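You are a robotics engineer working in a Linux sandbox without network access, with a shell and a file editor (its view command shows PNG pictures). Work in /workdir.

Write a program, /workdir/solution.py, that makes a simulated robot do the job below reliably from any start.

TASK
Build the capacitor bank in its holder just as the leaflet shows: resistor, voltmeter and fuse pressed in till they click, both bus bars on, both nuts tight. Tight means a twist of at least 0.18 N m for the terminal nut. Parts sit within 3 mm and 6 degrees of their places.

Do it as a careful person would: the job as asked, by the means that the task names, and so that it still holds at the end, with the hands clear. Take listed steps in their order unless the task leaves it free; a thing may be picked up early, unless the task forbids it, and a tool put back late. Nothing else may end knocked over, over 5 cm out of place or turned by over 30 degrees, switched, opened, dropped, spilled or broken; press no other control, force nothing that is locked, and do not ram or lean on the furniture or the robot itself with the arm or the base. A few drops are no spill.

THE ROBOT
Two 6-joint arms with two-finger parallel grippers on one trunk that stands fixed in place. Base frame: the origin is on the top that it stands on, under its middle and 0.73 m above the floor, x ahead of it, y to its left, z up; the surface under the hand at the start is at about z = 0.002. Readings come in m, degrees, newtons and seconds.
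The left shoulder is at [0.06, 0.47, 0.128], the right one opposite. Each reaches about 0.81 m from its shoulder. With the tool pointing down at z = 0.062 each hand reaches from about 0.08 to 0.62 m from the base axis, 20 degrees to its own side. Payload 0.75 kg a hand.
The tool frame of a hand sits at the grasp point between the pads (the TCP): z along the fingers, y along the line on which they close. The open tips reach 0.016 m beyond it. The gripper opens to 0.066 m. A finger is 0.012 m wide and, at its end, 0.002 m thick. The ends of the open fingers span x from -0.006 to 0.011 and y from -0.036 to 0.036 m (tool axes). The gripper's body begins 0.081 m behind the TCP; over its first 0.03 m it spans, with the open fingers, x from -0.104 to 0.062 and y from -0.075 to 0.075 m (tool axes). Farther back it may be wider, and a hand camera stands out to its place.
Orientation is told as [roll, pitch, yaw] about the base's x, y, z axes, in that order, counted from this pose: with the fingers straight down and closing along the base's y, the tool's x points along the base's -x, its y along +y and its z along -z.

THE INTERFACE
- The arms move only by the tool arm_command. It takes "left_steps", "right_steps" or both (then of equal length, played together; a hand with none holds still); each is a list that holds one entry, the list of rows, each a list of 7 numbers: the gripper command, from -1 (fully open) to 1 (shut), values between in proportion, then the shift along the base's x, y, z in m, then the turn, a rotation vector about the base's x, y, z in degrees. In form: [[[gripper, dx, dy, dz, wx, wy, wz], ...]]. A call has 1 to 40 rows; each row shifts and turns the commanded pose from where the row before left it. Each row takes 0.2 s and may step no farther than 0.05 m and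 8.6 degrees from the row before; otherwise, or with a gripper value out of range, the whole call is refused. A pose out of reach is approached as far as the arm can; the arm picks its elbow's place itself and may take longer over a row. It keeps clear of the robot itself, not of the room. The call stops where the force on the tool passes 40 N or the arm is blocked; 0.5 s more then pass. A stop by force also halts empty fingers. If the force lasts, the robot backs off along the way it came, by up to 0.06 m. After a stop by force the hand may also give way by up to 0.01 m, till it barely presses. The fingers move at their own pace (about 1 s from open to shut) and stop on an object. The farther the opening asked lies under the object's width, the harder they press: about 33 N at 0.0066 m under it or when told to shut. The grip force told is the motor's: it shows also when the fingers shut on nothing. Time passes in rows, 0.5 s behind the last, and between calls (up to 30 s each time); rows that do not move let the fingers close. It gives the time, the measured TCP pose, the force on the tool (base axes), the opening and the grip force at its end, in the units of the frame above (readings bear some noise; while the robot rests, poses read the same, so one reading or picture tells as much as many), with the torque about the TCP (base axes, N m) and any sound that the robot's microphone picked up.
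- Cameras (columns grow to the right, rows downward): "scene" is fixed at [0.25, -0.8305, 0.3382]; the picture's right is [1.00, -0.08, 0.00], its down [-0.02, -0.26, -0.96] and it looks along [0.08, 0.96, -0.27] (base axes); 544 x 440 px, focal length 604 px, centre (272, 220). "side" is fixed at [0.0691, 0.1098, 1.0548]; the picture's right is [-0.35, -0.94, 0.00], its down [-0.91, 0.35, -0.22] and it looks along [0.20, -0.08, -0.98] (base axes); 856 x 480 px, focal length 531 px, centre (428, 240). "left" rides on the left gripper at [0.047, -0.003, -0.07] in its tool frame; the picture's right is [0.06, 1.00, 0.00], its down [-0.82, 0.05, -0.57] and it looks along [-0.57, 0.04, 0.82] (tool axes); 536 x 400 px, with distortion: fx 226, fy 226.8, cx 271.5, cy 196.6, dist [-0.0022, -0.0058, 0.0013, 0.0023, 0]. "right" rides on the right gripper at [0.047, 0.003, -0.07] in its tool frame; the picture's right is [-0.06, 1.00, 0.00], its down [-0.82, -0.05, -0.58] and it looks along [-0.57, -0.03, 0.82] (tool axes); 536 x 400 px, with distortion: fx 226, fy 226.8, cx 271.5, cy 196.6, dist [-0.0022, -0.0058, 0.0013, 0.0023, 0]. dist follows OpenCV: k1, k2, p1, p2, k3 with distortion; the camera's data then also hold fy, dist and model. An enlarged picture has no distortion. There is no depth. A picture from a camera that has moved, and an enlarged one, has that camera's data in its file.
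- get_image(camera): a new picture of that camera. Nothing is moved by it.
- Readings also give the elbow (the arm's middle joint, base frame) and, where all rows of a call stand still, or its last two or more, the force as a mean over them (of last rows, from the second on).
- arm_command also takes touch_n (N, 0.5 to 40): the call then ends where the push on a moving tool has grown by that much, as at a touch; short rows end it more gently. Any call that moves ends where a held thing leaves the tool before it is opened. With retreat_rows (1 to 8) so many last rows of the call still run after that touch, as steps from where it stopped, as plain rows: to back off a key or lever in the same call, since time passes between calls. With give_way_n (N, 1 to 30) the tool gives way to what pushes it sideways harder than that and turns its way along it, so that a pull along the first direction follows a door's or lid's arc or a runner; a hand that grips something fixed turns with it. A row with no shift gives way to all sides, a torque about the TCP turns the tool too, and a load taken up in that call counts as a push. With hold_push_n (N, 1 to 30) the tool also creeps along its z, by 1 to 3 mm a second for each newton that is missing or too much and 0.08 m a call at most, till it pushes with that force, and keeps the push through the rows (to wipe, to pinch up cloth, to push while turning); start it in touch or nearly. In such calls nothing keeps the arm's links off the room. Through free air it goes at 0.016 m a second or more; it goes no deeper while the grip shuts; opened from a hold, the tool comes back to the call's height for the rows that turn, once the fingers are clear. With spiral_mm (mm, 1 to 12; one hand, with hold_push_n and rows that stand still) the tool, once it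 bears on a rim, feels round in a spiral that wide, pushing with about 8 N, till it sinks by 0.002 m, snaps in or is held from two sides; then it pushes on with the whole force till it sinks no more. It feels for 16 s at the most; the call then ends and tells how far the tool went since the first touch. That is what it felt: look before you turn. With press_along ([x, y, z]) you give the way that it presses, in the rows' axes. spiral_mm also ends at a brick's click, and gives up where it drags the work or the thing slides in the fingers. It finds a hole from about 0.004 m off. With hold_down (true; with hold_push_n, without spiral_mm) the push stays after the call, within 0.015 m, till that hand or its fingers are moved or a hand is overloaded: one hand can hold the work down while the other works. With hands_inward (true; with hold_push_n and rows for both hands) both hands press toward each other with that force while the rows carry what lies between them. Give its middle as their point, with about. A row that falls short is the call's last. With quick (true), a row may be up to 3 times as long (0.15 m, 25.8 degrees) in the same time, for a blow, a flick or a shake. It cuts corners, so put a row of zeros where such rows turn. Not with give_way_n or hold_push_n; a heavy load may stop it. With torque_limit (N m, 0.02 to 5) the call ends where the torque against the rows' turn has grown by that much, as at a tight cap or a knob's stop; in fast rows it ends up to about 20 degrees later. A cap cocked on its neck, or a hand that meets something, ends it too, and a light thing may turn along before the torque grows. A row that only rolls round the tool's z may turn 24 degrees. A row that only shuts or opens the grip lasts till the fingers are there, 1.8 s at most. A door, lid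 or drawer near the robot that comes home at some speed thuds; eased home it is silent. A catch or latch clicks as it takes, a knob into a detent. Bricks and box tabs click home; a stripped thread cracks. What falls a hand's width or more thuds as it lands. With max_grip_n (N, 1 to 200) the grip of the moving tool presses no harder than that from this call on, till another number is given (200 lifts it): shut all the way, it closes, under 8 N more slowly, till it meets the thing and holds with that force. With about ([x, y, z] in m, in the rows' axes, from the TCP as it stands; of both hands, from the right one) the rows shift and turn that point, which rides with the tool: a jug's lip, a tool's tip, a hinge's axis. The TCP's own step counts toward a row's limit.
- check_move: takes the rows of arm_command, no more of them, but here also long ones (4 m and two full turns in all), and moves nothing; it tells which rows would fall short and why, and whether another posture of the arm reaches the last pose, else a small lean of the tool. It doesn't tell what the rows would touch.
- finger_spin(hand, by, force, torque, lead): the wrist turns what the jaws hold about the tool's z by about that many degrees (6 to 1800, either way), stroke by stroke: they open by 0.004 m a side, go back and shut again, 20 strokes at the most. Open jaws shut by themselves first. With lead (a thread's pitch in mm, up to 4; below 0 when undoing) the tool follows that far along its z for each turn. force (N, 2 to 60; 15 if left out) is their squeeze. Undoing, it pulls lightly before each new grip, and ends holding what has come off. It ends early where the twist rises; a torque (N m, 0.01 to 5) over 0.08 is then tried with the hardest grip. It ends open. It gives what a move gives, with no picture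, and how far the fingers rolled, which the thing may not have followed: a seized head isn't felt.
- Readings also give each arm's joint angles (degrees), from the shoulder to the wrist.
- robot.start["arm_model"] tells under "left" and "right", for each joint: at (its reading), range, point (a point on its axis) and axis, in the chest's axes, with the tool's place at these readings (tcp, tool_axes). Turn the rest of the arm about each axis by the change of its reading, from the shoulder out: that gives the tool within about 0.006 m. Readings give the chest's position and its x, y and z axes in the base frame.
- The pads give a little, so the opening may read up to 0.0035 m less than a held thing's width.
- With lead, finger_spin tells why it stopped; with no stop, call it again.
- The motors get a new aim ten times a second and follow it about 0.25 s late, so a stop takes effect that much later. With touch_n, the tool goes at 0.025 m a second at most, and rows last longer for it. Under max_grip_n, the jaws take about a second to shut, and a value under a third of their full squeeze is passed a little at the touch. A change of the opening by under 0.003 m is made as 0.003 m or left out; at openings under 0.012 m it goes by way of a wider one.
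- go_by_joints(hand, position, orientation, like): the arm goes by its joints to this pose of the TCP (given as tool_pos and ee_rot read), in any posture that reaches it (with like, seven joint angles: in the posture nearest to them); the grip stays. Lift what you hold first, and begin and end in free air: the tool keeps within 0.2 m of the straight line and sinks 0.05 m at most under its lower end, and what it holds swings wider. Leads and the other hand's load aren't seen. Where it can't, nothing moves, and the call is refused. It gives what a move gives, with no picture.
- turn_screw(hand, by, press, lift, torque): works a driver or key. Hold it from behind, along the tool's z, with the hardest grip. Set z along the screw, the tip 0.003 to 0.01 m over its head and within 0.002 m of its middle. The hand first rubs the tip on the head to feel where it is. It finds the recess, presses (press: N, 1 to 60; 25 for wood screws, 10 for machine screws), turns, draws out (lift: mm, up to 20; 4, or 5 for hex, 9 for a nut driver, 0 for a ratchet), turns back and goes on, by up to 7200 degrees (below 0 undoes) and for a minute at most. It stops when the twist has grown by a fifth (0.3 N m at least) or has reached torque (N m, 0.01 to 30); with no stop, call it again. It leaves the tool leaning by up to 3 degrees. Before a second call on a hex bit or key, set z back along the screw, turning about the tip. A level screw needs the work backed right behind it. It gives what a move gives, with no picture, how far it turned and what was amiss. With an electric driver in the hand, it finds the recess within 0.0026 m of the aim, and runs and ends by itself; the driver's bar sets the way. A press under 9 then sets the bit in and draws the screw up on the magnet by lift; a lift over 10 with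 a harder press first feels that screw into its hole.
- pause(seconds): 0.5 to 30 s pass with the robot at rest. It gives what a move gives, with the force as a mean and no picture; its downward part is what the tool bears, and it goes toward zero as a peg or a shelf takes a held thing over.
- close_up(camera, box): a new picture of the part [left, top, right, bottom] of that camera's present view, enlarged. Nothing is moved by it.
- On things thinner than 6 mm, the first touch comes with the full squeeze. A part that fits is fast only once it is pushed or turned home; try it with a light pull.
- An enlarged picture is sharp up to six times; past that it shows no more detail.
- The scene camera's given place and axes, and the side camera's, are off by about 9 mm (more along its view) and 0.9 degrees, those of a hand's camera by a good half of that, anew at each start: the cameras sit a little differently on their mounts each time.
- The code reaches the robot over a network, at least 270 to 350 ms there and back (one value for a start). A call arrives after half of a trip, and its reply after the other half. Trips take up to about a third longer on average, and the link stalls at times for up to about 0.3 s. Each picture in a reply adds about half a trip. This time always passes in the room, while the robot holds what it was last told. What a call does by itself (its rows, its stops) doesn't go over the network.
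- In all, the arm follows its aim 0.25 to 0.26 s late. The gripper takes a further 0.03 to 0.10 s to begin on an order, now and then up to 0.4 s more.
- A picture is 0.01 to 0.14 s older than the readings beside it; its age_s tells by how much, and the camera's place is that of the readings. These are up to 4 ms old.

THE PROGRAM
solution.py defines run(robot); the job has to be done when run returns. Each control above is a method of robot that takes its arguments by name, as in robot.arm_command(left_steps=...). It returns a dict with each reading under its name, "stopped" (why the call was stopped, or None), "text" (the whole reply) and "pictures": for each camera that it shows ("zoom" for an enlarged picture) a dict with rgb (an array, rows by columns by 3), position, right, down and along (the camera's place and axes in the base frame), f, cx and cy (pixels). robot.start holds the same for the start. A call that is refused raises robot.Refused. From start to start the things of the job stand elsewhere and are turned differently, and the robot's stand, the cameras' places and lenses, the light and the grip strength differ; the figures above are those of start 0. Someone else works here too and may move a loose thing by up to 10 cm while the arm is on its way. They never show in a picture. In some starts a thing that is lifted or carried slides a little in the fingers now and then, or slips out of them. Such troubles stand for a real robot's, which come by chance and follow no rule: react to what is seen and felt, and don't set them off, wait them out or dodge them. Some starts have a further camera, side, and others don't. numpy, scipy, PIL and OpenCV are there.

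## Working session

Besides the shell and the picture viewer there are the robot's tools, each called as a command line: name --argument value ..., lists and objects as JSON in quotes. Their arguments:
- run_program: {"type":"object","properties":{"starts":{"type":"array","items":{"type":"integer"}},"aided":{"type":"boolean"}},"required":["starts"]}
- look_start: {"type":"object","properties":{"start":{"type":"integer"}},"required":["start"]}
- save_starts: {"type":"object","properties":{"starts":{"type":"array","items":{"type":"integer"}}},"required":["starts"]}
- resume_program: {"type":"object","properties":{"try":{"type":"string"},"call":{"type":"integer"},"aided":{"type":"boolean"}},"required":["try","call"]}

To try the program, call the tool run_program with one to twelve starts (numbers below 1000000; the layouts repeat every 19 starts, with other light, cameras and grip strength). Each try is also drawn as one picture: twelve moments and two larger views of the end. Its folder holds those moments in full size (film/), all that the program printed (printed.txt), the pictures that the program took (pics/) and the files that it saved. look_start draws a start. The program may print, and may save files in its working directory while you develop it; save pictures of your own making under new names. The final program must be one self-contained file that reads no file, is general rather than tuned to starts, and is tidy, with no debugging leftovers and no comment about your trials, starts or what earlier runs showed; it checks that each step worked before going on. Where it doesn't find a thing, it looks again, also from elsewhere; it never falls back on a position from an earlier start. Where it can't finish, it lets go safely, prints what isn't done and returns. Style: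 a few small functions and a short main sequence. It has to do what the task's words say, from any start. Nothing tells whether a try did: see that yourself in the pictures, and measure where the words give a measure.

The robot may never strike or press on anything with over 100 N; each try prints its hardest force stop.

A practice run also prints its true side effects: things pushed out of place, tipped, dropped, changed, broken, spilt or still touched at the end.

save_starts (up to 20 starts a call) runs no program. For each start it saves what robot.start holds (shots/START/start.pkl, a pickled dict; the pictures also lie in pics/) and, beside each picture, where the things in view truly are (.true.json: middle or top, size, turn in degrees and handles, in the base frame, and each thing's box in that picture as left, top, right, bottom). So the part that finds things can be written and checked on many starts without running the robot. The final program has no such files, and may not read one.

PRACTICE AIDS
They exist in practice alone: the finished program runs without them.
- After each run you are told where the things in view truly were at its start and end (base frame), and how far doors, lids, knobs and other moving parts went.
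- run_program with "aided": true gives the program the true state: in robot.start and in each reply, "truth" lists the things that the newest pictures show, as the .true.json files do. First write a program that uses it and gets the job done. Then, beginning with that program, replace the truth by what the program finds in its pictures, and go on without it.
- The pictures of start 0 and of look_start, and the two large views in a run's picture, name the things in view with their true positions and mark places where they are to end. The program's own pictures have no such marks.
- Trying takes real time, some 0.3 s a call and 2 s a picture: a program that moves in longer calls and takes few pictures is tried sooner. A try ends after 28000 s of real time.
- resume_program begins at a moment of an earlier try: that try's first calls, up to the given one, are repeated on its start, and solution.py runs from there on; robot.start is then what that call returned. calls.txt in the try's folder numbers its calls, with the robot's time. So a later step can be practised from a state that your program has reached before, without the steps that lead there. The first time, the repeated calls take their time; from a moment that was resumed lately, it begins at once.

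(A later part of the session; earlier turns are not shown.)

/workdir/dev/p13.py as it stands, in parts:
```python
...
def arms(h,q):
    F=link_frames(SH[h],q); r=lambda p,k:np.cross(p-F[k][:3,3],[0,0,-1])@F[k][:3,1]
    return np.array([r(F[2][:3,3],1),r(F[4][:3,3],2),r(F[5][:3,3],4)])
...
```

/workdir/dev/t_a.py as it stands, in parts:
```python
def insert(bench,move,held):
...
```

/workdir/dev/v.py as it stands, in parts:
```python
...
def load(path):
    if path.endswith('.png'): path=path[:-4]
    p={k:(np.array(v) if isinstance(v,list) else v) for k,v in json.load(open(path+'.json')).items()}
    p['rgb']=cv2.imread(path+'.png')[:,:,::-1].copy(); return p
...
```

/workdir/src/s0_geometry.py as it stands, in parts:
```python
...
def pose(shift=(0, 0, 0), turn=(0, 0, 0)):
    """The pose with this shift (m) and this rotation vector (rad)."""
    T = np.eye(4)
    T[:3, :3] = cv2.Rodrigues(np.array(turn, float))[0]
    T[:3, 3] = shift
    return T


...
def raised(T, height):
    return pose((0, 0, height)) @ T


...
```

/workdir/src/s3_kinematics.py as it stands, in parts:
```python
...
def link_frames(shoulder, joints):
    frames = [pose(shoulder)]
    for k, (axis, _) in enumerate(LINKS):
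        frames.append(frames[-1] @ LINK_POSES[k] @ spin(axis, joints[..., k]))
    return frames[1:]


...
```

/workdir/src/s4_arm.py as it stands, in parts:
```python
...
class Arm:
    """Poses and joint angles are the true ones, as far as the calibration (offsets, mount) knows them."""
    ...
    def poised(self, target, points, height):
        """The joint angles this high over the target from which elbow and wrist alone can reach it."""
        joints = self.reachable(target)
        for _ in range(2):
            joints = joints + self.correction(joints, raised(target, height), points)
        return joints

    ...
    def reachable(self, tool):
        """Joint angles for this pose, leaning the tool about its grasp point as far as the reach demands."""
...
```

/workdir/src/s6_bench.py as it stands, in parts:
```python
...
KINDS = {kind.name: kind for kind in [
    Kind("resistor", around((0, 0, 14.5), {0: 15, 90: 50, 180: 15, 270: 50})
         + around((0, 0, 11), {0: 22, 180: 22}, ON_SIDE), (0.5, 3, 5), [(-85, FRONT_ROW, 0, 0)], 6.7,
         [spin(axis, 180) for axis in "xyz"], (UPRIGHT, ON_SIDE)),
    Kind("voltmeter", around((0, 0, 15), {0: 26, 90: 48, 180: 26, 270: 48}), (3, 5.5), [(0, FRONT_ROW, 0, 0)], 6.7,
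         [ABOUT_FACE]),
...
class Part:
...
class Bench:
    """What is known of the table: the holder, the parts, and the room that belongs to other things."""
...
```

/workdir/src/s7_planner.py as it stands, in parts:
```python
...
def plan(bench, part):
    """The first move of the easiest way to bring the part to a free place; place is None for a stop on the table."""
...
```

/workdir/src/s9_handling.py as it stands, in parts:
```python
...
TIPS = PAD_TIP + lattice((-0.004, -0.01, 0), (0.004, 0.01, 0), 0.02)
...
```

View /workdir/runs/018_start2/film.png

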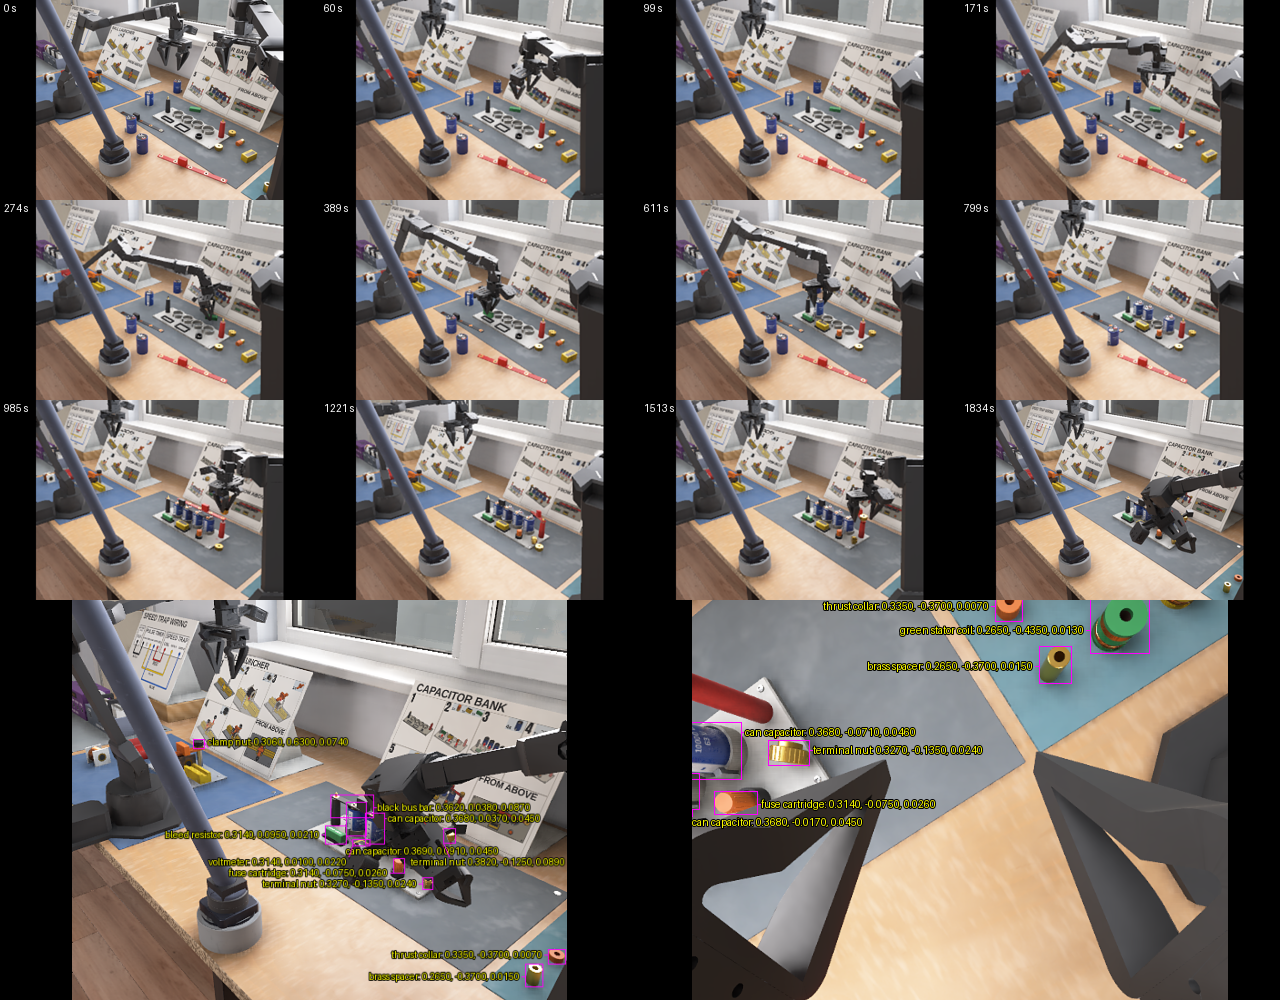

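```bash
cd /workdir; grep -v "GLIMPSES\|likest\|fit examine" runs/018_start2/log.txt | cut -c1-190 | awk 'NR<=40 || 1' | grep -v "trim miss\|TRUTH" | head -230
```

```text
[ 42   99.0] CHECKPOINT resistor call 42
[ 57  143.1] EXAMINE red bar [ 175.7 -164.5   14.1] -> [ 175.  -164.4   14.1] -74 [ 0. -0.  1.] (array([ 174., -162.,   15.]), [(107.0, 1)])
[ 60  151.4] EXAMINE black bar [233.1 162.8  15.6] -> [231.9 165.8  14.5] -82 [-0.  0.  1.] (array([231., 166.,  16.]), [(98.0, 0)])
[ 62  154.8] EXAMINE can [158.9 133.5  35.6] -> [157.7 135.4  33.9] -121 [-0.  0.  1.] (array([157., 135.,  35.]), [(-119.0, 0)])
[ 64  159.2] EXAMINE can [566.2 284.9  33.9] -> [562.2 279.7  34.5] 48 [-0. -0.  1.] (array([559., 282.,  35.]), [(47.0, 0)])
[ 66  162.8] EXAMINE can [357.1 264.7  36.4] -> NO
[ 68  167.1] EXAMINE can [116.5   6.6  36.2] -> [113.4   9.2  34.8] 171 [ 0. -0.  1.] (array([113.,   9.,  35.]), [(173.0, 0)])
[ 70  171.1] EXAMINE resistor [474.9  81.5   8.8] -> [473.3  81.3  10.4] 119 [-0.  1. -0.] (array([472.,  84.,  10.]), [(120.0, 90)])
[ 73  180.3] EXAMINE voltmeter [ 353.5 -261.2   15.9] -> [ 354.1 -260.3   16.1] 170 [ 0. -0.  1.] (array([ 353., -259.,   14.]), [(171.0, 0)])
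[ 75  184.1] EXAMINE fuse [ 403.  -194.4   10.7] -> [ 403.4 -195.    13.4] 177 [-0.  1.  0.] (array([ 402., -194.,   11.]), [(176.0, 90)])
[ 77  187.0] EXAMINE nut [ 317.7 -166.    11.4] -> [ 318.7 -164.9   15.3] -1 [-0.1  0.1  1. ] (array([ 317., -163.,   11.]), [(-119.0, 0)])
[ 79  190.2] EXAMINE nut [ 429.3 -143.6    9.9] -> [ 429.2 -141.5   12.7] 0 [-0.   0.1  1. ] (array([ 428., -141.,   11.]), [(155.0, 0)])
[100  236.8] EXAMINE can [356.3 267.4  35.8] -> [356.5 264.3  36.3] -57 [-0. -0.  1.] (array([355., 266.,  37.]), [(-54.0, 0)])
[100  236.8] MOVE resistor cost 9.6 left lean 10>10 width 22 from [473.3  81.3  10.4] to [184.5   9.5   7.6] place None
[102  244.8]   fit look_at resistor share 1.00 moved [ 0.1 -0.1  0.5 -0.9  0.2  1.2] at [464.1  76.3  10.4]
[104  247.0]   fit look_at resistor share 0.00 moved [0. 0. 0. 0. 0. 0.] at [464.1  76.3  10.4]
[104  247.0] TROUBLE the resistor is not where it was
[104  247.0] CHECKPOINT resistor call 104
[110  259.5] EXAMINE resistor [471.4 -13.2   8.2] -> [471.5 -12.   10.4] 121 [0. 1. 0.] (array([471., -10.,  10.]), [(121.0, 90)])
[110  259.5] MOVE resistor cost 10.3 left lean 20>20 width 22 from [471.5 -12.   10.4] to [184.5   9.5   7.6] place None
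[112  266.7]   fit look_at resistor share 1.00 moved [ 0.8  0.3 -0.1  1.5 -0.3  0.6] at [461.5 -17.   10.4]
[114  269.0]   fit look_at resistor share 1.00 moved [-0.1 -0.2  0.1  0.3 -0.1 -0.4] at [461.6 -17.1  10.2]
[119  276.8]     opening 0 -> 20.7 force 32.9 tool moved [-1.8 -0.3 -0.8  0.1 -0.4 -0.1]
[121  278.7]   fit in_hand resistor share 1.00 moved [-0.1 -0.5 -0.4 -0.1  0.2 -0.4] at [459.2 -14.8  20.3]
[121  278.7] held [-0.9  3.7 -0.1  0.6 -0.4  0.7]
[123  284.1]   fit in_hand resistor share 1.00 moved [-0.2 -0.3 -0.   0.  -0.1  0.1] at [185.6   6.3 115.3]
[132  299.1]     opening 32 -> 31.8 force 0.1 tool moved [-0.   0.  -0.1 -0.  -0.  -0. ]
[134  301.2]   fit look_at resistor share 0.99 moved [ 0.4 -0.1  0.   0.6 -0.2  2.6] at [184.3   8.    7.6]
[134  301.2] RESULT [-0.9  0.   1.3 -1.4  0.   2.1] (array([189.,  -2.,   9.]), [(30.0, 89)])
[134  301.2] CHECKPOINT resistor call 134
[134  301.2] MOVE resistor cost 7.3 right lean -39>50 width 50 from [189.9  -1.5   7.9] to [170.  60.   0.] place None
[137  314.7]   fit look_at resistor share 1.00 moved [-0.9  0.3  1.8  0.5  0.1  0.2] at [184.5   6.    8. ]
[139  316.9]   fit look_at resistor share 1.00 moved [-0.1 -0.1  0.6 -0.2  0.  -0. ] at [184.7   5.4   7.9]
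[144  325.5]     opening 0 -> 48.9 force 32.7 tool moved [ 0.7  1.  -0.2 -0.1 -0.2 -0.2]
[146  327.4]   fit in_hand resistor share 0.87 moved [-2.2 -0.3  0.  -0.4 -0.2 -0.2] at [180.4  -0.6  21.9]
[146  327.4] held [-0.6 -2.2  0.7 -2.6  1.8 -2. ]
[148  336.0]   fit in_hand resistor share 0.99 moved [-0.1  0.1  0.2 -1.5 -0.4  1.1] at [170.8  60.4 109. ]
[158  351.6]     opening 60 -> 60.0 force 0.0 tool moved [-0.2  0.6 -0.2 -0.3 -0.   0.1]
[160  353.7]   fit look_at resistor share 0.92 moved [ 0.7  0.1 -0.7  2.8 -1.5 -1. ] at [169.8  61.   -0.9]
[160  353.7] RESULT [-0.8 -0.7 -0.9  2.  -0.5 -2.4] (array([169.,  63.,  11.]), [(-122.0, 0)])
[160  353.7] CHECKPOINT resistor call 160
[160  353.7] MOVE resistor cost 1.9 left lean 2>0 width 15 from [169.5  61.3  10.2] to [315.2  93.8  10. ] place 0
[163  368.3]   fit look_at resistor share 0.99 moved [-2.5 -0.3  1.  -0.7 -0.2 -0.4] at [170.9  63.4   0.1]
[165  370.5]   fit look_at resistor share 1.00 moved [ 0.4 -0.1 -0.4 -0.9  1.  -0.1] at [170.6  63.1  -0.3]
[170  378.9]     opening 0 -> 13.8 force 32.7 tool moved [ 0.  -0.1  0.1  0.1  0.   0.1]
[172  380.7]   fit in_hand resistor share 0.94 moved [ 0.2  0.2 -0.3 -0.2 -1.  -0.3] at [170.3  65.2  19.1]
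[172  380.7] held [ 0.2 -0.   0.3  0.1  0.7  0.2]
[174  384.4]   fit in_hand resistor share 0.97 moved [ 0.   0.  -0.  -0.1 -0.1  0.2] at [316.6  92.7 107.4]
[177  388.7]   fit in_hand resistor share 1.00 moved [-0.4  0.1  0.7  0.4  0.6  0.2] at [316.1  92.5  31. ]
[177  388.7] held [ 0.5 -0.1 -0.5 -0.2  0.2 -0.2]
[178  388.7]   fit insert holder share 0.88 moved [-0.1  0.   0.  -0.2 -0.1 -0.1] at [372.9   8.7  10. ]
[188  404.0]    * arm_command None heard: snap
[188  404.0] over goal [ 0.1 -0.3]
[190  407.4]     opening 25 -> 24.9 force 0.1 tool moved [-0.3 -0.3 -0.1  0.2 -0.1 -0. ]
[192  409.4]   fit look_at resistor share 0.90 moved [-2.3  0.   2.7  0.   3.2  0.2] at [315.3  96.4  12.5]
[192  409.4] RESULT [-2.4 -0.1  2.4  1.5  2.3  0.3] (array([314.,  95.,  21.]), [(-90.0, 1)]) goal [315.4  94.   21.1]
[192  409.4] CHECKPOINT voltmeter call 192
[192  409.4] MOVE voltmeter cost 1.8 right lean -1>0 width 26 from [ 354.1 -260.3   16.1] to [314.8   8.8  10. ] place 0
[195  418.7]   fit look_at voltmeter share 1.00 moved [ 0.4  0.8 -0.2 -0.1  0.9  0. ] at [ 353.5 -260.9    3.6]
[197  421.0]   fit look_at voltmeter share 1.00 moved [-0.2  0.2 -0.2  0.   0.1  0. ] at [ 353.7 -261.2    3.4]
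[202  428.7]     opening 0 -> 24.9 force 33.1 tool moved [-0.6 -0.4  0.3  0.2 -0.2  0.2]
[204  430.6]   fit in_hand voltmeter share 1.00 moved [-0.2  0.6 -0.7  0.1  0.3 -0.1] at [ 349.2 -264.7   20.8]
[204  430.6] held [ 0.8  0.2  0.9  1.1 -1.   0. ]
[206  436.0]   fit in_hand voltmeter share 0.98 moved [-0.2  0.  -0.6  0.1 -0.2 -0.1] at [313.4  12.4 107.8]
[209  440.4]   fit in_hand voltmeter share 0.99 moved [ 0.3 -0.2  0.3 -0.4 -0.3 -0.2] at [315.9   8.9  22.5]
[209  440.4] held [ 0.7  0.4  1.2  1.4 -0.5  0.2]
[210  440.4]   fit insert holder share 0.86 moved [ 0.5  0.   0.5  0.3 -0.1  0. ] at [372.9   8.1  10.5]
[221  456.4]    * arm_command None heard: snap
[221  456.4] over goal [ 0.5 -0.8]
[223  458.9]     opening 36 -> 35.7 force 0.1 tool moved [ 0.3  0.   3.  -0.1  0.3 -0. ]
[225  461.0]   fit look_at voltmeter share 0.96 moved [ 0.7 -0.1  1.1  0.8 -0.1 -0.1] at [314.3   7.3  10.7]
[225  461.0] RESULT [ 1.  -0.6  0.4 -0.4 -0.8 -0.1] (array([314.,  10.,  22.]), [(-90.0, 0)]) goal [314.8   8.3  22.6]
[225  461.0] CHECKPOINT fuse call 225
[225  461.0] MOVE fuse cost 7.7 right lean -39>50 width 18 from [ 403.4 -195.    13.4] to [190.   0.   0.] place None
[227  471.8]   fit look_at fuse share 0.79 moved [ 0.2  0.1  1.  -0.  -0.3  0.1] at [ 418.4 -195.9   13.1]
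[229  474.0]   fit look_at fuse share 0.78 moved [ 0.3 -0.2  0.2  0.5  0.  -0. ] at [ 418.1 -196.2   12.9]
[234  482.3]     opening 0 -> 16.5 force 32.2 tool moved [-1.   0.   0.1  0.2 -0.1 -0.2]
[236  484.2]   fit in_hand fuse share 0.92 moved [-0.5 -1.  -0.6  0.1 -1.1  0.9] at [ 417.7 -197.9   31.3]
[236  484.2] held [-0.4  0.8  0.4 -1.1  0.9 -0.3]
[238  489.6]   fit in_hand fuse share 0.70 moved [ 0.2 -2.1 -1.2  2.1 -1.   0.3] at [188.9  -1.8 105.6]
[248  504.7]     opening 28 -> 27.6 force 0.0 tool moved [-0.5  0.4 -0.2 -0.2 -0.1  0. ]
[250  506.8]   fit look_at fuse share 0.71 moved [ 0.   2.   0.6 -0.4 -1.3  0.1] at [192.2   1.1  -0.5]
[250  506.8] RESULT [-2.1  1.3 -0.5 -1.1 -0.9 -1.1] (array([192.,   4.,  16.]), [(-32.0, 0)])
[250  506.8] CHECKPOINT fuse call 250
[250  506.8] MOVE fuse cost 3.1 right lean -1>0 width 18 from [192.6   1.2  15.4] to [314.5 -76.2  10. ] place 0
[252  519.8]   fit look_at fuse share 0.84 moved [-0.2 -0.1 -1.6  0.4  0.3  0.4] at [192.2   1.3  -2.1]
[254  522.1]   fit look_at fuse share 0.75 moved [-0.4  0.4 -0.7 -0.6  0.2  0.2] at [192.7   1.4  -2.8]
[259  529.9]     opening 0 -> 16.5 force 32.7 tool moved [-0.7 -0.8  0.   0.1 -0.3 -0. ]
[261  531.8]   fit in_hand fuse share 0.85 moved [-0.1 -0.2  1.3  0.1  0.   0.1] at [191.2  -3.1  14.3]
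[261  531.8] held [-0.1  0.3 -1.2  0.4 -0.3  0. ]
[263  536.2]   fit in_hand fuse share 0.83 moved [ 0.1  0.   0.2  0.5 -0.4 -0.2] at [313.4 -74.5 108. ]
[266  540.3]   fit in_hand fuse share 0.79 moved [ 0.1  0.1 -0.6 -0.5 -0.9  0. ] at [316.2 -76.2  35.8]
[266  540.3] held [-0.3  0.1 -0.8  0.4  1.   0.2]
[267  540.3]   fit insert holder share 0.95 moved [ 0.6  0.   0.2 -0.   0.   0. ] at [372.9   8.   10.2]
[279  558.4]    * arm_command None heard: snap
[279  558.4] over goal [ 1.4 -1.8]
[281  560.9]     opening 28 -> 28.5 force 0.0 tool moved [-0.1 -0.   0.   0.   0.   0. ]
[283  563.0]   fit look_at fuse share 0.65 moved [-0.1 -0.3  0.2  0.8  0.2  0.2] at [315.4 -76.4   8.7]
[283  563.0] RESULT [ 0.1  0.9 -1.5  2.1  1.  -0. ] (array([314., -75.,  26.]), [(28.0, 1)]) goal [314.5 -76.8  26.2]
[283  563.0] CHECKPOINT can call 283
[283  563.0] MOVE can cost 1.6 left lean 0>0 width 40 from [356.5 264.3  36.3] to [373.2  89.6  10. ] place 0
[286  580.5]   fit look_at can share 0.71 moved [-0.   0.9  0.8  0.  -0.1  1.4] at [359.7 266.6   1.8]
[288  582.5]   fit look_at can share 0.73 moved [-0.  -0.   0.   0.  -0.   0.1] at [359.7 266.6   1.8]
[293  590.8]     opening 0 -> 38.7 force 33.2 tool moved [-0.1 -1.5  1.1  0.4 -0.3 -0.2]
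[295  592.7]   fit in_hand can share 0.78 moved [ 0.  -0.4 -0.1 -0.1 -0.2  1.5] at [357.5 268.4  21.4]
[295  592.7] held [-0.8 -0.4  0.5 -0.7  0.5 -1.2]
[297  596.5]   fit in_hand can share 0.82 moved [ 0.1 -0.1 -0.1 -0.2 -0.  -0.2] at [373.3  86.4 106.4]
[300  600.6]   fit in_hand can share 0.67 moved [-0.5 -0.2  0.1 -0.2  0.4 -0.1] at [375.8  90.2  39.9]
[300  600.6] held [-0.5 -0.1  0.5 -0.3  0.1 -0.9]
[301  600.6]   fit insert holder share 0.82 moved [ 0.1 -0.  -0.4  0.3  0.  -0.2] at [372.8   8.5   9.6]
[314  619.7] over goal [ 1.2 -0.3]
[316  623.1]     opening 50 -> 49.8 force 0.1 tool moved [ 0.4 -0.   0.1 -0.1  0.2  0. ]
[318  625.1]   fit look_at can share 0.82 moved [-0.7 -0.9 -0.2 -0.4  0.8 -0.4] at [373.   89.7   9.3]
[318  625.1] RESULT [-0.2 -0.4 -0.4 -0.3 -0.6 -0.2] (array([369.,  91.,  45.]), [(-90.0, 0)]) goal [370.2  89.5  44.9]
[318  625.1] CHECKPOINT can call 318
[318  625.1] MOVE can cost 1.6 left lean 0>0 width 40 from [157.7 135.4  33.9] to [373.   35.6  10. ] place 1
[320  635.5]   fit look_at can share 0.68 moved [ 0.2 -0.2  0.5 -0.8 -0.8  1.3] at [160.1 133.8  -0.8]
[322  637.6]   fit look_at can share 0.62 moved [-0.8  0.   0.5  0.1  0.6  1.5] at [160.5 134.5  -0.3]
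[327  645.8]     opening 0 -> 39.0 force 33.2 tool moved [ 0.2 -0.3  0.1 -0.1 -0.2  0. ]
[329  647.6]   fit in_hand can share 0.70 moved [ 0.1  0.2 -0.1  0.4 -0.1 -0.7] at [159.9 138.   20.7]
[329  647.6] held [ 0.4 -0.2  1.  -0.3 -0.2  0.6]
[331  652.1]   fit in_hand can share 0.79 moved [ 0.2  0.4  0.1  0.4 -0.2  0.2] at [374.3  36.  107.6]
[334  656.2]   fit in_hand can share 0.66 moved [-0.3 -0.3  0.  -0.3  0.2 -0.2] at [372.8  34.1  35.3]
[334  656.2] held [ 0.4 -0.3  0.8 -0.4 -0.2  0.6]
[335  656.2]   fit insert holder share 0.82 moved [ 0.   0.1 -0.6  0.  -0.1 -0. ] at [373.    8.6   9.4]
[348  675.0] over goal [1.1 0. ]
[350  677.9]     opening 50 -> 49.8 force 0.1 tool moved [-0.4  0.5  0.4 -0.1 -0.2  0. ]
[352  680.0]   fit look_at can share 0.80 moved [-0.2 -0.5 -0.2 -0.9  0.6  0.3] at [372.5  35.6   9.7]
[352  680.0] RESULT [-0.  -0.6  0.3 -0.4 -0.   0.4] (array([369.,  37.,  45.]), [(-90.0, 0)]) goal [370.1  35.7  44.6]
[352  680.0] CHECKPOINT can call 352
[352  680.0] MOVE can cost 1.8 right lean -10>-10 width 40 from [113.4   9.2  34.8] to [372.5 -72.4  10. ] place 3
[355  695.3]   fit look_at can share 0.86 moved [-1.   2.2 -1.4 -1.2  0.2 -0.1] at [113.4   4.1  -1.9]
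[357  697.0]   fit look_at can share 0.87 moved [-0.2  0.3 -0.   0.5  0.3 -0. ] at [113.6   3.7  -2. ]
[362  708.1]     opening 0 -> 39.9 force 32.9 tool moved [ 0.1 -0.2  0.3  0.   0.  -0. ]
[364  710.0]   fit in_hand can share 0.70 moved [-1.4  1.7  0.4  0.5 -0.1  0.5] at [115.4   3.4  21.2]
[364  710.0] held [ 3.7 -1.8  2.5 -2.3 -5.9 -1.7]
[366  715.5]   fit in_hand can share 0.75 moved [-0.7 -0.6 -0.1 -0.6  0.6  0.4] at [372.2 -70.2 111.9]
[369  719.6]   fit in_hand can share 0.73 moved [ 1.5  1.3  0.6  1.1 -1.5  1.5] at [374.6 -74.   22.4]
[369  719.6] held [ 2.9 -2.6  2.1 -3.  -5.1 -3.5]
[370  719.6]   fit insert holder share 0.87 moved [0.3 0.5 0.3 0.4 0.1 0.1] at [373.3   8.3  10.3]
[382  737.5] over goal [1.9 1.2]
[384  740.1]     opening 50 -> 50.1 force 0.0 tool moved [-1.   0.9  6.7 -1.1  0.3 -0.2]
[386  742.1]   fit look_at can share 0.87 moved [ 0.1 -2.  -1.9 -0.4  2.3  0.7] at [373.  -72.8   9.7]
[386  742.1] RESULT [ 0.1 -0.2 -0.6 -0.4 -0.5  0.6] (array([369., -71.,  45.]), [(-91.0, 0)]) goal [369.9 -72.7  45.5]
[386  742.1] CHECKPOINT can call 386
[386  742.1] MOVE can cost 3.4 left lean 0>0 width 40 from [562.2 279.7  34.5] to [173.  20.   0.] place None
[389  755.6]   fit look_at can share 0.72 moved [-0.1 -0.3  0.5 -0.7  0.1  0.5] at [560.1 281.4  -0.3]
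[391  757.7]   fit look_at can share 0.80 moved [ 0.1 -0.  -0.2  0.  -0.2 -0.4] at [560.2 281.5  -0.5]
[396  765.9]     opening 0 -> 38.7 force 32.5 tool moved [-0.  -0.1  0.1 -0.  -0.  -0. ]
[398  767.8]   fit in_hand can share 0.81 moved [-0.  -0.1 -0.1  0.2  0.1 -1.1] at [557.5 282.5  13.3]
[398  767.8] held [-1.2 -0.5  0.8 -0.   0.5  1.3]
[400  775.2]   fit in_hand can share 0.73 moved [-0.2  0.1  0.2  0.1  0.1  0.2] at [172.5  19.2 108.3]
[409  789.5]     opening 50 -> 49.8 force 0.1 tool moved [ 0.  -0.4  0.1  0.1  0.  -0. ]
[411  791.5]   fit look_at can share 0.72 moved [-0.2 -0.6 -0.7 -1.   0.9  0.7] at [173.1  18.7  -0.6]
[411  791.5] RESULT [ 1.3  0.1 -0.6 -0.6 -0.4  0.7] (array([170.,  19.,  35.]), [(-89.0, 0)])
[411  791.5] CHECKPOINT can call 411
[411  791.5] MOVE can cost 1.7 right lean -1>0 width 40 from [170.5  18.8  34.7] to [372.7 -18.4  10. ] place 2
[414  805.4]   fit look_at can share 0.69 moved [ 2.5  0.2 -0.4  0.5  0.3 -1.4] at [173.3  16.2  -1. ]
[416  807.5]   fit look_at can share 0.67 moved [-0.1 -0.  -0.2 -0.1  0.1  0.2] at [173.3  16.2  -1.2]
[421  815.4]     opening 0 -> 39.0 force 33.0 tool moved [ 0.1  0.2  0.4 -0.1 -0.  -0. ]
[423  817.3]   fit in_hand can share 0.68 moved [ 0.1  0.6  0.3  0.1 -0.   0.8] at [172.6  10.6  12.4]
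[423  817.3] held [-0.  -0.3  0.7 -0.4 -0.9 -0.8]
[425  821.6]   fit in_hand can share 0.79 moved [-0.1  0.2  0.1  0.2  0.1 -0.2] at [377.3 -18.1 110.8]
[428  825.7]   fit in_hand can share 0.74 moved [ 0.2 -0.4  0.1 -0.4 -0.1  0.4] at [374.2 -14.8  40.6]
[428  825.7] held [-0.1 -0.1  0.5 -0.2 -0.8 -1. ]
[429  825.7]   fit insert holder share 0.79 moved [-0.2  0.2  0.1  0.   0.  -0.1] at [373.1   8.8  10.1]
[441  843.2] over goal [0.3 0.2]
[443  845.7]     opening 50 -> 49.8 force 0.0 tool moved [-0.1  2.2  2.7 -0.1  0.2 -0.1]
[445  847.8]   fit look_at can share 0.82 moved [ 0.2 -0.5 -0.3 -0.  -0.1  0.3] at [372.5 -18.2  10. ]
[445  847.8] RESULT [-0.  -0.4 -0.1 -0.2  0.2  0.1] (array([369., -17.,  45.]), [(-90.0, 0)]) goal [369.9 -18.2  45.3]
[445  847.8] CHECKPOINT black bar call 445
[445  847.8] MOVE black bar cost 1.8 left lean -2>0 width 12 from [231.9 165.8  14.5] to [363.   35.6  73.3] place 0
[448  857.8]   fit look_at black bar share 0.95 moved [-0.6  0.5  1.4 -3.7  0.2 -0. ] at [232.7 166.5   2.4]
[450  860.1]   fit look_at black bar share 0.94 moved [0.1 0.  0.1 0.5 0.1 0. ] at [232.7 166.4   2.5]
[455  867.6]     opening 0 -> 13.2 force 32.3 tool moved [-0.1  0.5  0.4 -0.3 -0.2 -0.1]
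[457  869.5]   fit in_hand black bar share 0.96 moved [ 0.2 -0.2 -0.6 -2.1 -0.6 -0.1] at [230.4 167.7  21.3]
[457  869.5] held [-0.1 -0.   0.6  2.2  1.2 -0. ]
[459  873.6]   fit in_hand black bar share 0.86 moved [-0.   0.1  0.2  0.6  0.1  0. ] at [362.1  35.4 108.1]
[462  876.9]   fit in_hand black bar share 0.80 moved [ 0.   0.  -0.2  0.2 -0.2  0. ] at [363.   33.9  97.9]
[462  876.9] held [-0.  -0.1  0.6  1.4  1.3 -0.1]
[463  876.9]   fit insert holder share 0.89 moved [ 0.1  0.2 -0.3 -0.  -0.1 -0. ] at [373.    8.5   9.7]
[474  892.9] over goal [0.9 0.6]
[476  896.4]     opening 22 -> 22.2 force 0.1 tool moved [-0.3  0.1  0.7 -0.1 -0.2  0. ]
[478  898.5]   fit look_at black bar share 0.59 moved [-0.6  0.1  0.4  0.1  1.9  0. ] at [364.   35.6  73.9]
[478  898.5] RESULT [-0.   0.8  1.   0.8  0.9  0. ] (array([363.,  36.,  87.]), [(90.0, 0)]) goal [363.2  35.6  86.4]
[478  898.5] CHECKPOINT red bar call 478
[478  898.5] MOVE red bar cost 2.0 right lean -1>0 width 12 from [ 175.  -164.4   14.1] to [382.7 -18.4  73.3] place 0
[481  908.7]   fit look_at red bar share 0.93 moved [ 0.  -0.4  0.2  0.   0.2  0. ] at [ 174.7 -164.8    0.8]
[483  910.9]   fit look_at red bar share 0.88 moved [-0.   0.   0.1 -0.1 -0.   0.1] at [ 174.7 -164.7    0.9]
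[488  918.7]     opening 0 -> 13.2 force 33.5 tool moved [ 0.1  0.   0.1 -0.1 -0.   0.2]
[490  920.5]   fit in_hand red bar share 0.78 moved [-2.6  0.3 -1.2 -1.1 -0.2 -0.1] at [ 172.7 -166.3   18.9]
[490  920.5] held [ 2.7 -0.1  1.7  0.6 -0.4  0.1]
[492  929.0]   fit in_hand red bar share 0.84 moved [ 0.2  0.1  2.3  0.3 -0.8  0.1] at [382.9 -16.3 109.7]
[495  932.3]   fit in_hand red bar share 0.80 moved [ 0.2  0.1  1.2  0.4 -0.6  0. ] at [385.2 -19.1  90.1]
[495  932.3] held [ 2.3 -0.3 -1.9 -0.2  1.  -0.1]
[496  932.3]   fit insert holder share 0.94 moved [-0.1  0.2 -0.2  0.1 -0.1  0. ] at [373.    8.7   9.8]
[506  946.7] over goal [ 1.2 12.1]
[508  949.2]     opening 22 -> 22.2 force 0.0 tool moved [ 0.5  0.5  1.  -0.1  0.1 -0. ]
[510  951.3]   fit look_at red bar share 0.73 moved [-0.6 -0.2  1.6 -2.3 -1.4 -0.1] at [383.5 -17.8  86.9]
[510  951.3] RESULT [ 0.4 -0.7 13.8 -1.7 -2.6 -0.2] (array([383., -13.,  96.]), [(-90.0, 1)]) goal [382.8 -18.2  86.6]
[510  951.3] CHECKPOINT nut call 510
[510  951.3] MOVE nut cost 2.1 right lean 4>0 width 27 from [ 429.2 -141.5   12.7] to [ 382.3 -126.4   76.3] place 1
[512  968.7]   fit look_at nut share 0.81 moved [ 0.8 -1.   1.7 -1.9  0.5 -0.3] at [ 429.8 -141.9    5.3]
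[514  971.0]   fit look_at nut share 0.73 moved [-0.1 -0.2 -0.5 -0.4  0.5 -0.3] at [ 429.6 -142.1    4.7]
[519  978.9]     opening 0 -> 26.1 force 33.0 tool moved [-0.  -0.1  0.1  0.1  0.  -0. ]
[521  980.8]   fit in_hand nut share 0.71 moved [-1.2  0.7 -2.7  0.4  0.2  0.5] at [ 424.2 -144.4   18.9]
[521  980.8] held [ 1.3 -0.5  4.5 -0.8  0.2 -0.5]
[523  985.4]   fit in_hand nut share 0.57 moved [-0.2  0.1 -0.5  0.1 -0.6 -0.1] at [ 384.5 -125.2  106. ]
[526  988.7]   fit in_hand nut share 0.63 moved [-0.   0.1 -0.   0.4 -0.  -0.3] at [ 380.9 -125.2  100.7]
[526  988.7] held [ 1.5 -0.6  5.1 -1.3  0.8 -0.1]
[527  988.7]   fit insert holder share 1.00 moved [-0.1  0.8  0.   0.1  0.1 -0. ] at [373.7   8.7  10. ]
[538 1005.2] CHECKPOINT nut on call 538
[539 1025.5]    * finger_spin the grip shut on nothing fingers rolled: 148.0 / strokes: 2 / stopped: the grip shut on nothing
[539 1025.5] spin (np.float64(0.06586786068185779), np.float64(-0.015341964598851836)) [ 49.7  26.3  79.7   1.   73.9 171. ]
[540 1027.8]    * finger_spin the jaws are shut, and hold nothing fingers rolled: 0.0 / strokes: 0 / stopped: the jaws are shut, and hold nothing
[540 1027.8] spin (np.float64(0.06576740148003103), np.float64(-0.015646402584866655)) [ 49.7  26.4  79.7   1.   74.  171. ]
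[541 1030.2]    * finger_spin the jaws are shut, and hold nothing fingers rolled: 0.0 / strokes: 0 / stopped: the jaws are shut, and hold nothing
[541 1030.2] spin (np.float64(0.06569325873228139), np.float64(-0.015846559602574604)) [ 49.7  26.4  79.8   1.   73.9 171. ]
[542 1032.6]    * finger_spin the jaws are shut, and hold nothing fingers rolled: 0.0 / strokes: 0 / stopped: the jaws are shut, and hold nothing
[542 1032.6] spin (np.float64(0.06533369986828119), np.float64(-0.015846669553796145)) [ 49.7  26.4  79.8   1.   73.9 170.9]
[543 1034.4]     opening 37 -> 36.9 force 0.0 tool moved [ 0.3 -3.9  0.4  0.2 -0.1 -0.3]
[545 1036.5]   fit look_at nut share 0.04 moved [ 0.6  1.1 -0.2 -0.2  0.1  0.1] at [ 364.1 -103.2   60.1]
[545 1036.5] TROUBLE the nut is not where it was
[545 1036.5] CHECKPOINT nut call 545
[551 1052.8] EXAMINE nut [ 335.6 -430.7   13. ] -> NO
[553 1057.2] EXAMINE nut [ 335.4 -365.6    7.6] -> NO
[555 1061.3] EXAMINE nut [ 324.8 -133.9    9.8] -> NO
[557 1066.9] EXAMINE nut [ 403.  -445.7   10.5] -> NO
[573 1104.1] EXAMINE nut [ 261.9 -506.8    9.9] -> NO
[575 1109.9] EXAMINE nut [ 333.5 -368.2    7.7] -> NO
```

```bash
cd /workdir; tail -8 runs/018_start0/calls.txt | cut -c1-300; ls runs/018_start0; awk '/\[478 /,/\[545 /' runs/018_start2/log.txt | cut -c1-200 | grep -v "fit look\|fit in_hand"; tail -50 runs/018_start2/log.txt | cut -c1-200 | grep -v GLIM | head -5
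```

```text
161 380.8 s close_up
162 382.2 s arm_command
163 382.6 s close_up
164 384.0 s arm_command
165 385.2 s arm_command
166 391.9 s arm_command
167 396.0 s arm_command
168 397.6 s arm_command
calls.txt
ckpt
film
film.png
fits
log.txt
pics
printed.txt
solution.py
[478  898.5] RESULT [-0.   0.8  1.   0.8  0.9  0. ] (array([363.,  36.,  87.]), [(90.0, 0)]) goal [363.2  35.6  86.4]
[478  898.5] CHECKPOINT red bar call 478
[478  898.5] MOVE red bar cost 2.0 right lean -1>0 width 12 from [ 175.  -164.4   14.1] to [382.7 -18.4  73.3] place 0
[486  915.7]     trim miss [ 0.3 -1.  -0.1] max 1.1 rot [-1.1  0.4  0.1] z 10.4 lag [0.4 4.1 6.4] F [-1.7  1.5  3.2] short -0.0
[487  917.0]     trim miss [0.4 0.2 0.4] max 0.5 rot [-0.7  0.3  0.1] z 9.4 lag [0.1 3.7 6.2] F [1.5 1.1 1.5] short 0.2
[488  918.7]     opening 0 -> 13.2 force 33.5 tool moved [ 0.1  0.   0.1 -0.1 -0.   0.2]
[489  920.5]       TRUTH red bus bar [ 173. -166.   34.] 107.0 2
[490  920.5] held [ 2.7 -0.1  1.7  0.6 -0.4  0.1]
[495  932.3] held [ 2.3 -0.3 -1.9 -0.2  1.  -0.1]
[496  932.3]   fit insert holder share 0.94 moved [-0.1  0.2 -0.2  0.1 -0.1  0. ] at [373.    8.7   9.8]
[497  934.8]     trim miss [-0.6 -1.7 -2.5] max 2.1 rot [-0.2  1.5 -0.2] z 89.5 lag [ 0.8  3.2 16.5] F [-6.8 -7.7 -4.6] short -2.1
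[498  936.0]     trim miss [-0.1 -0.3  1.8] max 0.7 rot [-0.   1.4 -0.2] z 91.7 lag [ 0.8  3.3 14.8] F [-11.4 -15.1  -5.7] short 1.8
[499  937.3]     trim miss [1.  1.2 3.1] max 1.6 rot [0.4 1.1 0. ] z 90.6 lag [-0.1  2.  12.3] F [3.8 4.6 3.6] short 2.5
[500  938.6]     trim miss [ 0.7  0.4 -1.7] max 0.9 rot [0.3 1.2 0.1] z 84.6 lag [-0.6  1.9 14.7] F [ 9.8 12.8  6.5] short -2.4
[501  939.9]     trim miss [ 0.6  0.4 -0.2] max 0.8 rot [0.3 1.3 0. ] z 84.6 lag [-1.1  1.5 14.8] F [ 8.8 10.9  4.6] short -0.2
[502  941.2]     trim miss [0.5 0.3 1.8] max 0.7 rot [0.4 1.3 0.1] z 84.4 lag [-1.5  1.3 13.3] F [3.5 4.3 4.6] short 1.6
[503  942.5]     trim miss [-0.  -0.2  4.4] max 0.4 rot [ 0.3  1.4 -0.1] z 84.6 lag [-1.3  1.6  9.5] F [10.4 12.8 10.8] short 3.7
[504  944.0]     trim miss [0.3 0.4 5. ] max 0.7 rot [ 0.5  1.3 -0.1] z 84.2 lag [-1.6  1.1  5.3] F [ 7.3  9.  13.5] short 4.2
[505  945.4]     trim miss [0.5 0.7 4.9] max 1.2 rot [ 0.9  0.8 -0.2] z 83.4 lag [-2.   0.4  1.2] F [ 7.7  7.9 17.3] short 4.2
[506  946.7]     trim miss [0.6 1.  5.1] max 1.2 rot [ 1.2  0.6 -0.1] z 82.7 lag [-2.5 -0.6 -3.2] F [ 0.7  0.7 16.5] short 4.3
[506  946.7] over goal [ 1.2 12.1]
[508  949.2]     opening 22 -> 22.2 force 0.0 tool moved [ 0.5  0.5  1.  -0.1  0.1 -0. ]
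[510  951.3] RESULT [ 0.4 -0.7 13.8 -1.7 -2.6 -0.2] (array([383., -13.,  96.]), [(-90.0, 1)]) goal [382.8 -18.2  86.6]
[510  951.3] CHECKPOINT nut call 510
[510  951.3] MOVE nut cost 2.1 right lean 4>0 width 27 from [ 429.2 -141.5   12.7] to [ 382.3 -126.4   76.3] place 1
[517  976.0]     trim miss [-0.1 -0.2  0.7] max 0.2 rot [-0.5  0.4  0.2] z 11.6 lag [ 3.8  3.8 13.2] F [2.9 3.  0.8] short 0.5
[518  977.2]     trim miss [0.2 0.  2. ] max 0.2 rot [-0.5  0.4  0. ] z 11.4 lag [ 3.6  3.8 11.6] F [1.8 2.1 2.2] short 1.6
[519  978.9]     opening 0 -> 26.1 force 33.0 tool moved [-0.  -0.1  0.1  0.1  0.  -0. ]
[520  980.8]       TRUTH terminal nut [ 425. -144.   28.] 155.0 1
[521  980.8] held [ 1.3 -0.5  4.5 -0.8  0.2 -0.5]
[526  988.7] held [ 1.5 -0.6  5.1 -1.3  0.8 -0.1]
[527  988.7]   fit insert holder share 1.00 moved [-0.1  0.8  0.   0.1  0.1 -0. ] at [373.7   8.7  10. ]
[528  991.7]     trim miss [-1.3  0.9  1.3] max 1.7 rot [-0.5 -0.4  0.3] z 93.9 lag [ 2.4  1.2 10.9] F [4.8 5.2 1.8] short 0.0
[529  993.1]     trim miss [0.8 1.2 1.6] max 1.4 rot [-0.3 -0.9  0.1] z 91.6 lag [1.4 0.3 9.9] F [3.5 4.4 2.2] short 1.0
[530  994.4]     trim miss [-0.1 -0.1 -0.8] max 0.1 rot [-0.4 -0.9  0. ] z 87.2 lag [ 1.6  0.6 11.2] F [7.5 8.1 5.6] short -1.3
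[531  995.7]     trim miss [-0.   0.1  0.7] max 0.1 rot [-0.3 -0.9  0. ] z 87.2 lag [ 1.6  0.5 10.6] F [8.1 7.3 6.2] short 0.6
[532  997.0]     trim miss [0.3 0.4 2.2] max 0.5 rot [-0.2 -1.   0. ] z 87.2 lag [1.3 0.1 8.7] F [5.5 7.1 6.1] short 1.9
[533  998.2]     trim miss [0.6 0.5 4. ] max 0.8 rot [ 0.  -1.3  0. ] z 87.0 lag [ 0.8 -0.2  5.4] F [ 5.3  6.7 11.5] short 3.4
[534  999.7]     trim miss [0.8 0.6 6.4] max 1.0 rot [ 0.5 -1.7 -0.1] z 86.8 lag [ 0.1 -0.8  0. ] F [ 3.8  4.4 14.7] short 5.4
[535 1001.2]     trim miss [0.9 0.6 6.3] max 1.1 rot [ 0.9 -2.1 -0. ] z 86.5 lag [-0.8 -1.4 -5.3] F [ 3.   3.5 18.2] short 5.3
[536 1002.6]     trim miss [1.3 0.9 2.9] max 1.6 rot [ 1.4 -2.5 -0. ] z 82.9 lag [-2.2 -2.3 -7.2] F [ 4.2  3.7 20. ] short 1.9
[537 1003.9]     trim miss [1.3 1.3 2.1] max 1.9 rot [ 1.6 -2.7 -0. ] z 82.0 lag [-3.4 -3.5 -8.8] F [ 5.3  5.5 21. ] short 1.7
[538 1005.2]     trim miss [1.2 1.3 1.4] max 1.8 rot [ 1.8 -3.   0. ] z 81.2 lag [-4.5 -4.6 -9.7] F [ 4.1  3.6 18.5] short 1.0
[538 1005.2] CHECKPOINT nut on call 538
[539 1025.5]       TRUTH red bus bar [454. -47.  53.] -132.0 20
[539 1025.5]       TRUTH terminal nut [ 327. -135.   24.] 50.0 90
[539 1025.5]    * finger_spin the grip shut on nothing fingers rolled: 148.0 / strokes: 2 / stopped: the grip shut on nothing
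[539 1025.5] spin (np.float64(0.06586786068185779), np.float64(-0.015341964598851836)) [ 49.7  26.3  79.7   1.   73.9 171. ]
[540 1027.8]    * finger_spin the jaws are shut, and hold nothing fingers rolled: 0.0 / strokes: 0 / stopped: the jaws are shut, and hold nothing
[540 1027.8] spin (np.float64(0.06576740148003103), np.float64(-0.015646402584866655)) [ 49.7  26.4  79.7   1.   74.  171. ]
[541 1030.2]    * finger_spin the jaws are shut, and hold nothing fingers rolled: 0.0 / strokes: 0 / stopped: the jaws are shut, and hold nothing
[541 1030.2] spin (np.float64(0.06569325873228139), np.float64(-0.015846559602574604)) [ 49.7  26.4  79.8   1.   73.9 171. ]
[542 1032.6]    * finger_spin the jaws are shut, and hold nothing fingers rolled: 0.0 / strokes: 0 / stopped: the jaws are shut, and hold nothing
[542 1032.6] spin (np.float64(0.06533369986828119), np.float64(-0.015846669553796145)) [ 49.7  26.4  79.8   1.   73.9 170.9]
[543 1034.4]     opening 37 -> 36.9 force 0.0 tool moved [ 0.3 -3.9  0.4  0.2 -0.1 -0.3]
[741 1728.5]   likest 0.61
[741 1728.5]   fit examine nut share 0.19 moved [ 0.3  0.2 -0.6  0.2 -0.6 -0.1] at [ 340.9 -366.    -1.5]
[741 1728.5] EXAMINE nut [ 332.9 -371.5    8.2] -> NO
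[743 1732.8]   likest 0.68
[743 1732.8]   fit examine nut share 0.35 moved [ 0.4 -0.8  0.  -0.1 -0.3  0.1] at [ 332.9 -147.1    1.6]
```

View /workdir/runs/018_start0/film.png

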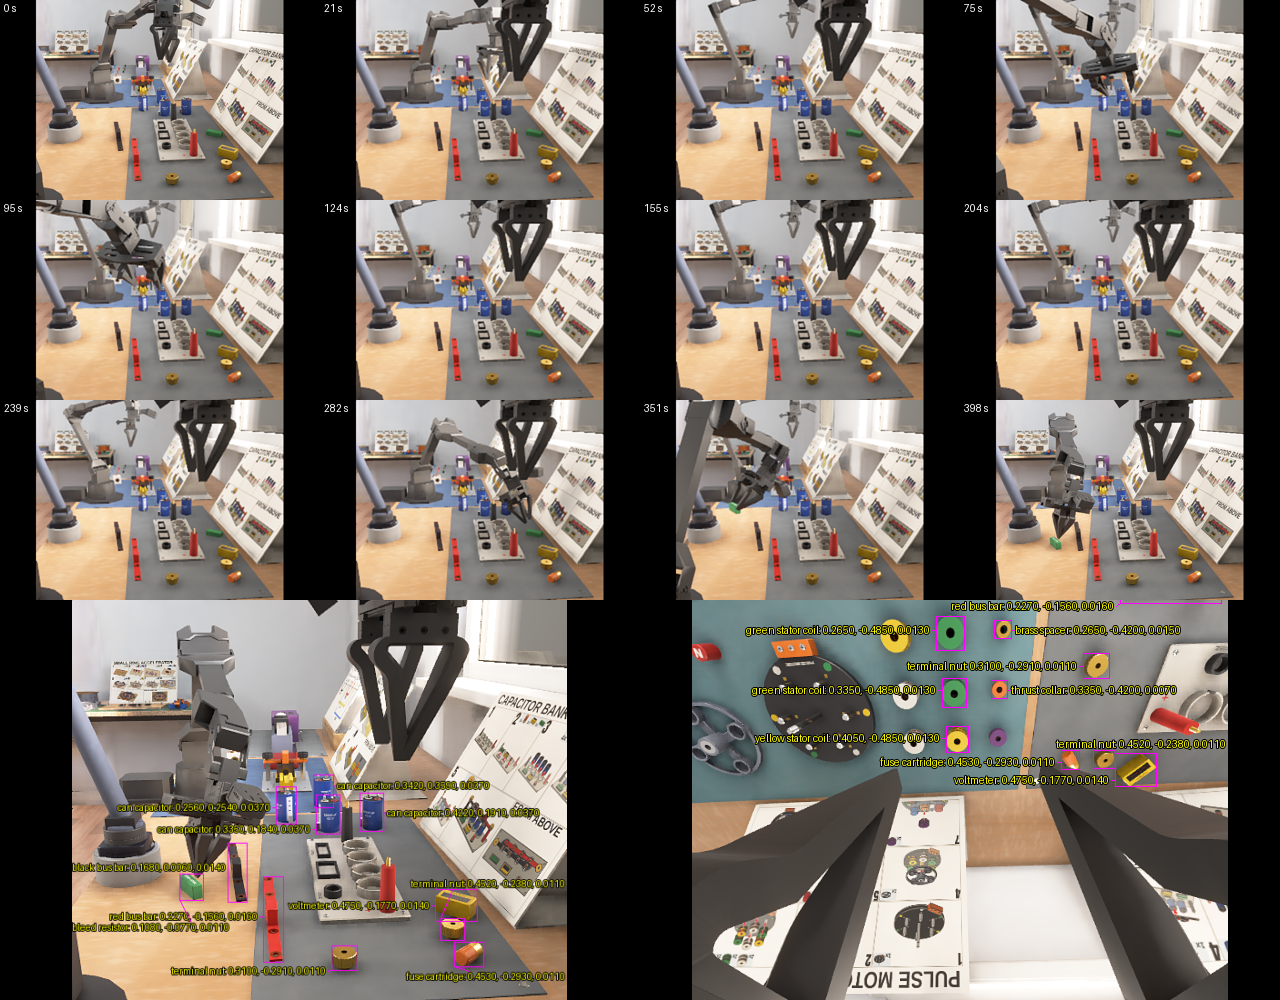

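```bash
cd /workdir; cat dev/core.py; cat > dev/q1.py <<'E'
import sys; sys.path.insert(0,'/workdir/dev')
from core import *
import pickle
st=pickle.load(open('/workdir/runs/018_start0/ckpt/158.pkl','rb')); arms=[]
for d in st['arms']:
    a=Arm.__new__(Arm); a.__dict__.update(d); arms.append(a)
b=Bench(arms,st['holder'])
for name,d in st['parts']:
    p=Part(KINDS[name],None); p.__dict__.update(d); b.parts.append(p)
p=[p for p in b.parts if p.kind.name=='resistor'][0]
m=plan(b,p); a=m.arm; T=p.pose@m.grasp
np.set_printoptions(precision=1,suppress=True)
for h in (.09,.045,.023,0): print(a.reachable(raised(T,h)))
for h in (.012,.005): print(a.poised(T,TIPS,h))
print([f[:3,3]*1000 for f in link_frames(a.shoulder,a.reachable(T))])
E
OMP_NUM_THREADS=1 python3 dev/q1.py; cat runs/018_start0/printed.txt | head
```

```text
import glob,json,pickle,os,sys
def _src(pats):
    for p in pats:
        for f in sorted(glob.glob('/workdir/src/'+p)):
            exec(compile(open(f).read(),f,'exec'),globals())
_src(os.environ.get('SRC','s[0-2]_*.py').split())
np.set_printoptions(precision=2,suppress=True,linewidth=170)
def campose(p):
    T=np.eye(4); T[:3,:3]=Rotation.from_matrix(np.array([p['right'],p['down'],p['along']]).T).as_matrix(); T[:3,3]=p['position']; return T
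def loadpic(path):
    if path.endswith('.png'): path=path[:-4]
    p={k:(np.array(v) if isinstance(v,list) else v) for k,v in json.load(open(path+'.json')).items()}
    p['rgb']=cv2.imread(path+'.png')[:,:,::-1].copy()
    return undist(p)
def undist(p):
    if 'dist' in p:
        p=dict(p)
        K=np.array([[p['f'],0,p['cx']],[0,p['fy'],p['cy']],[0,0,1]]); K2=K.copy(); K2[1,1]=p['f']
        p['rgb']=cv2.undistort(p['rgb'],K,np.array(p.pop('dist')),None,K2)
    return p
def loadview(path):
    p=loadpic(path); return View(p,campose(p))
def draw(view,shape,T,others=(),img=None,k=2,reach=3):
    if img is None: img=cv2.resize(view.rgb,None,fx=k,fy=k,interpolation=cv2.INTER_CUBIC)
    e=outline(view,shape,T,list(others))
    if len(e[0]):
        off,st,px,n=find_edges(view,T,e,reach)
        for p,s,o in zip(px,st,off):
            cv2.circle(img,tuple(((p+0.5)*k-0.5).round().astype(int)),1,(0,255,0) if s>0.5 and abs(o)<1.5 else (255,0,255),-1 if k>1 else 1)
    return img
def save(name,rgb): cv2.imwrite('/workdir/pics/'+name,np.ascontiguousarray(rgb[:,:,::-1]))
def grid(ims,cols,name='a.png',w=None):
    if w: ims=[cv2.resize(i,(w,int(w*i.shape[0]/i.shape[1])),interpolation=cv2.INTER_AREA) for i in ims]
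    H=max(i.shape[0] for i in ims); W=max(i.shape[1] for i in ims)
    ims=[np.pad(i,((0,H-i.shape[0]),(0,W-i.shape[1]),(0,0))) for i in ims]
    while len(ims)%cols: ims.append(ims[0]*0)
    save(name,np.vstack([np.hstack(ims[k:k+cols]) for k in range(0,len(ims),cols)]))
def show6(T): t=twist(T); return np.r_[t[:3]*1000,t[3:]/DEG]
Traceback (most recent call last):
  File "solution.py", line 1309, in run
    held=pick(bench,m)
  File "solution.py", line 1122, in pick
    raise Trouble("the fingers missed the part")
<run_path>.Trouble: the fingers missed the partTraceback (most recent call last):
  File "/workdir/dev/q1.py", line 6, in <module>
    a=Arm.__new__(Arm); a.__dict__.update(d); arms.append(a)
      ^^^
NameError: name 'Arm' is not defined. Did you mean: 'arms'?
```

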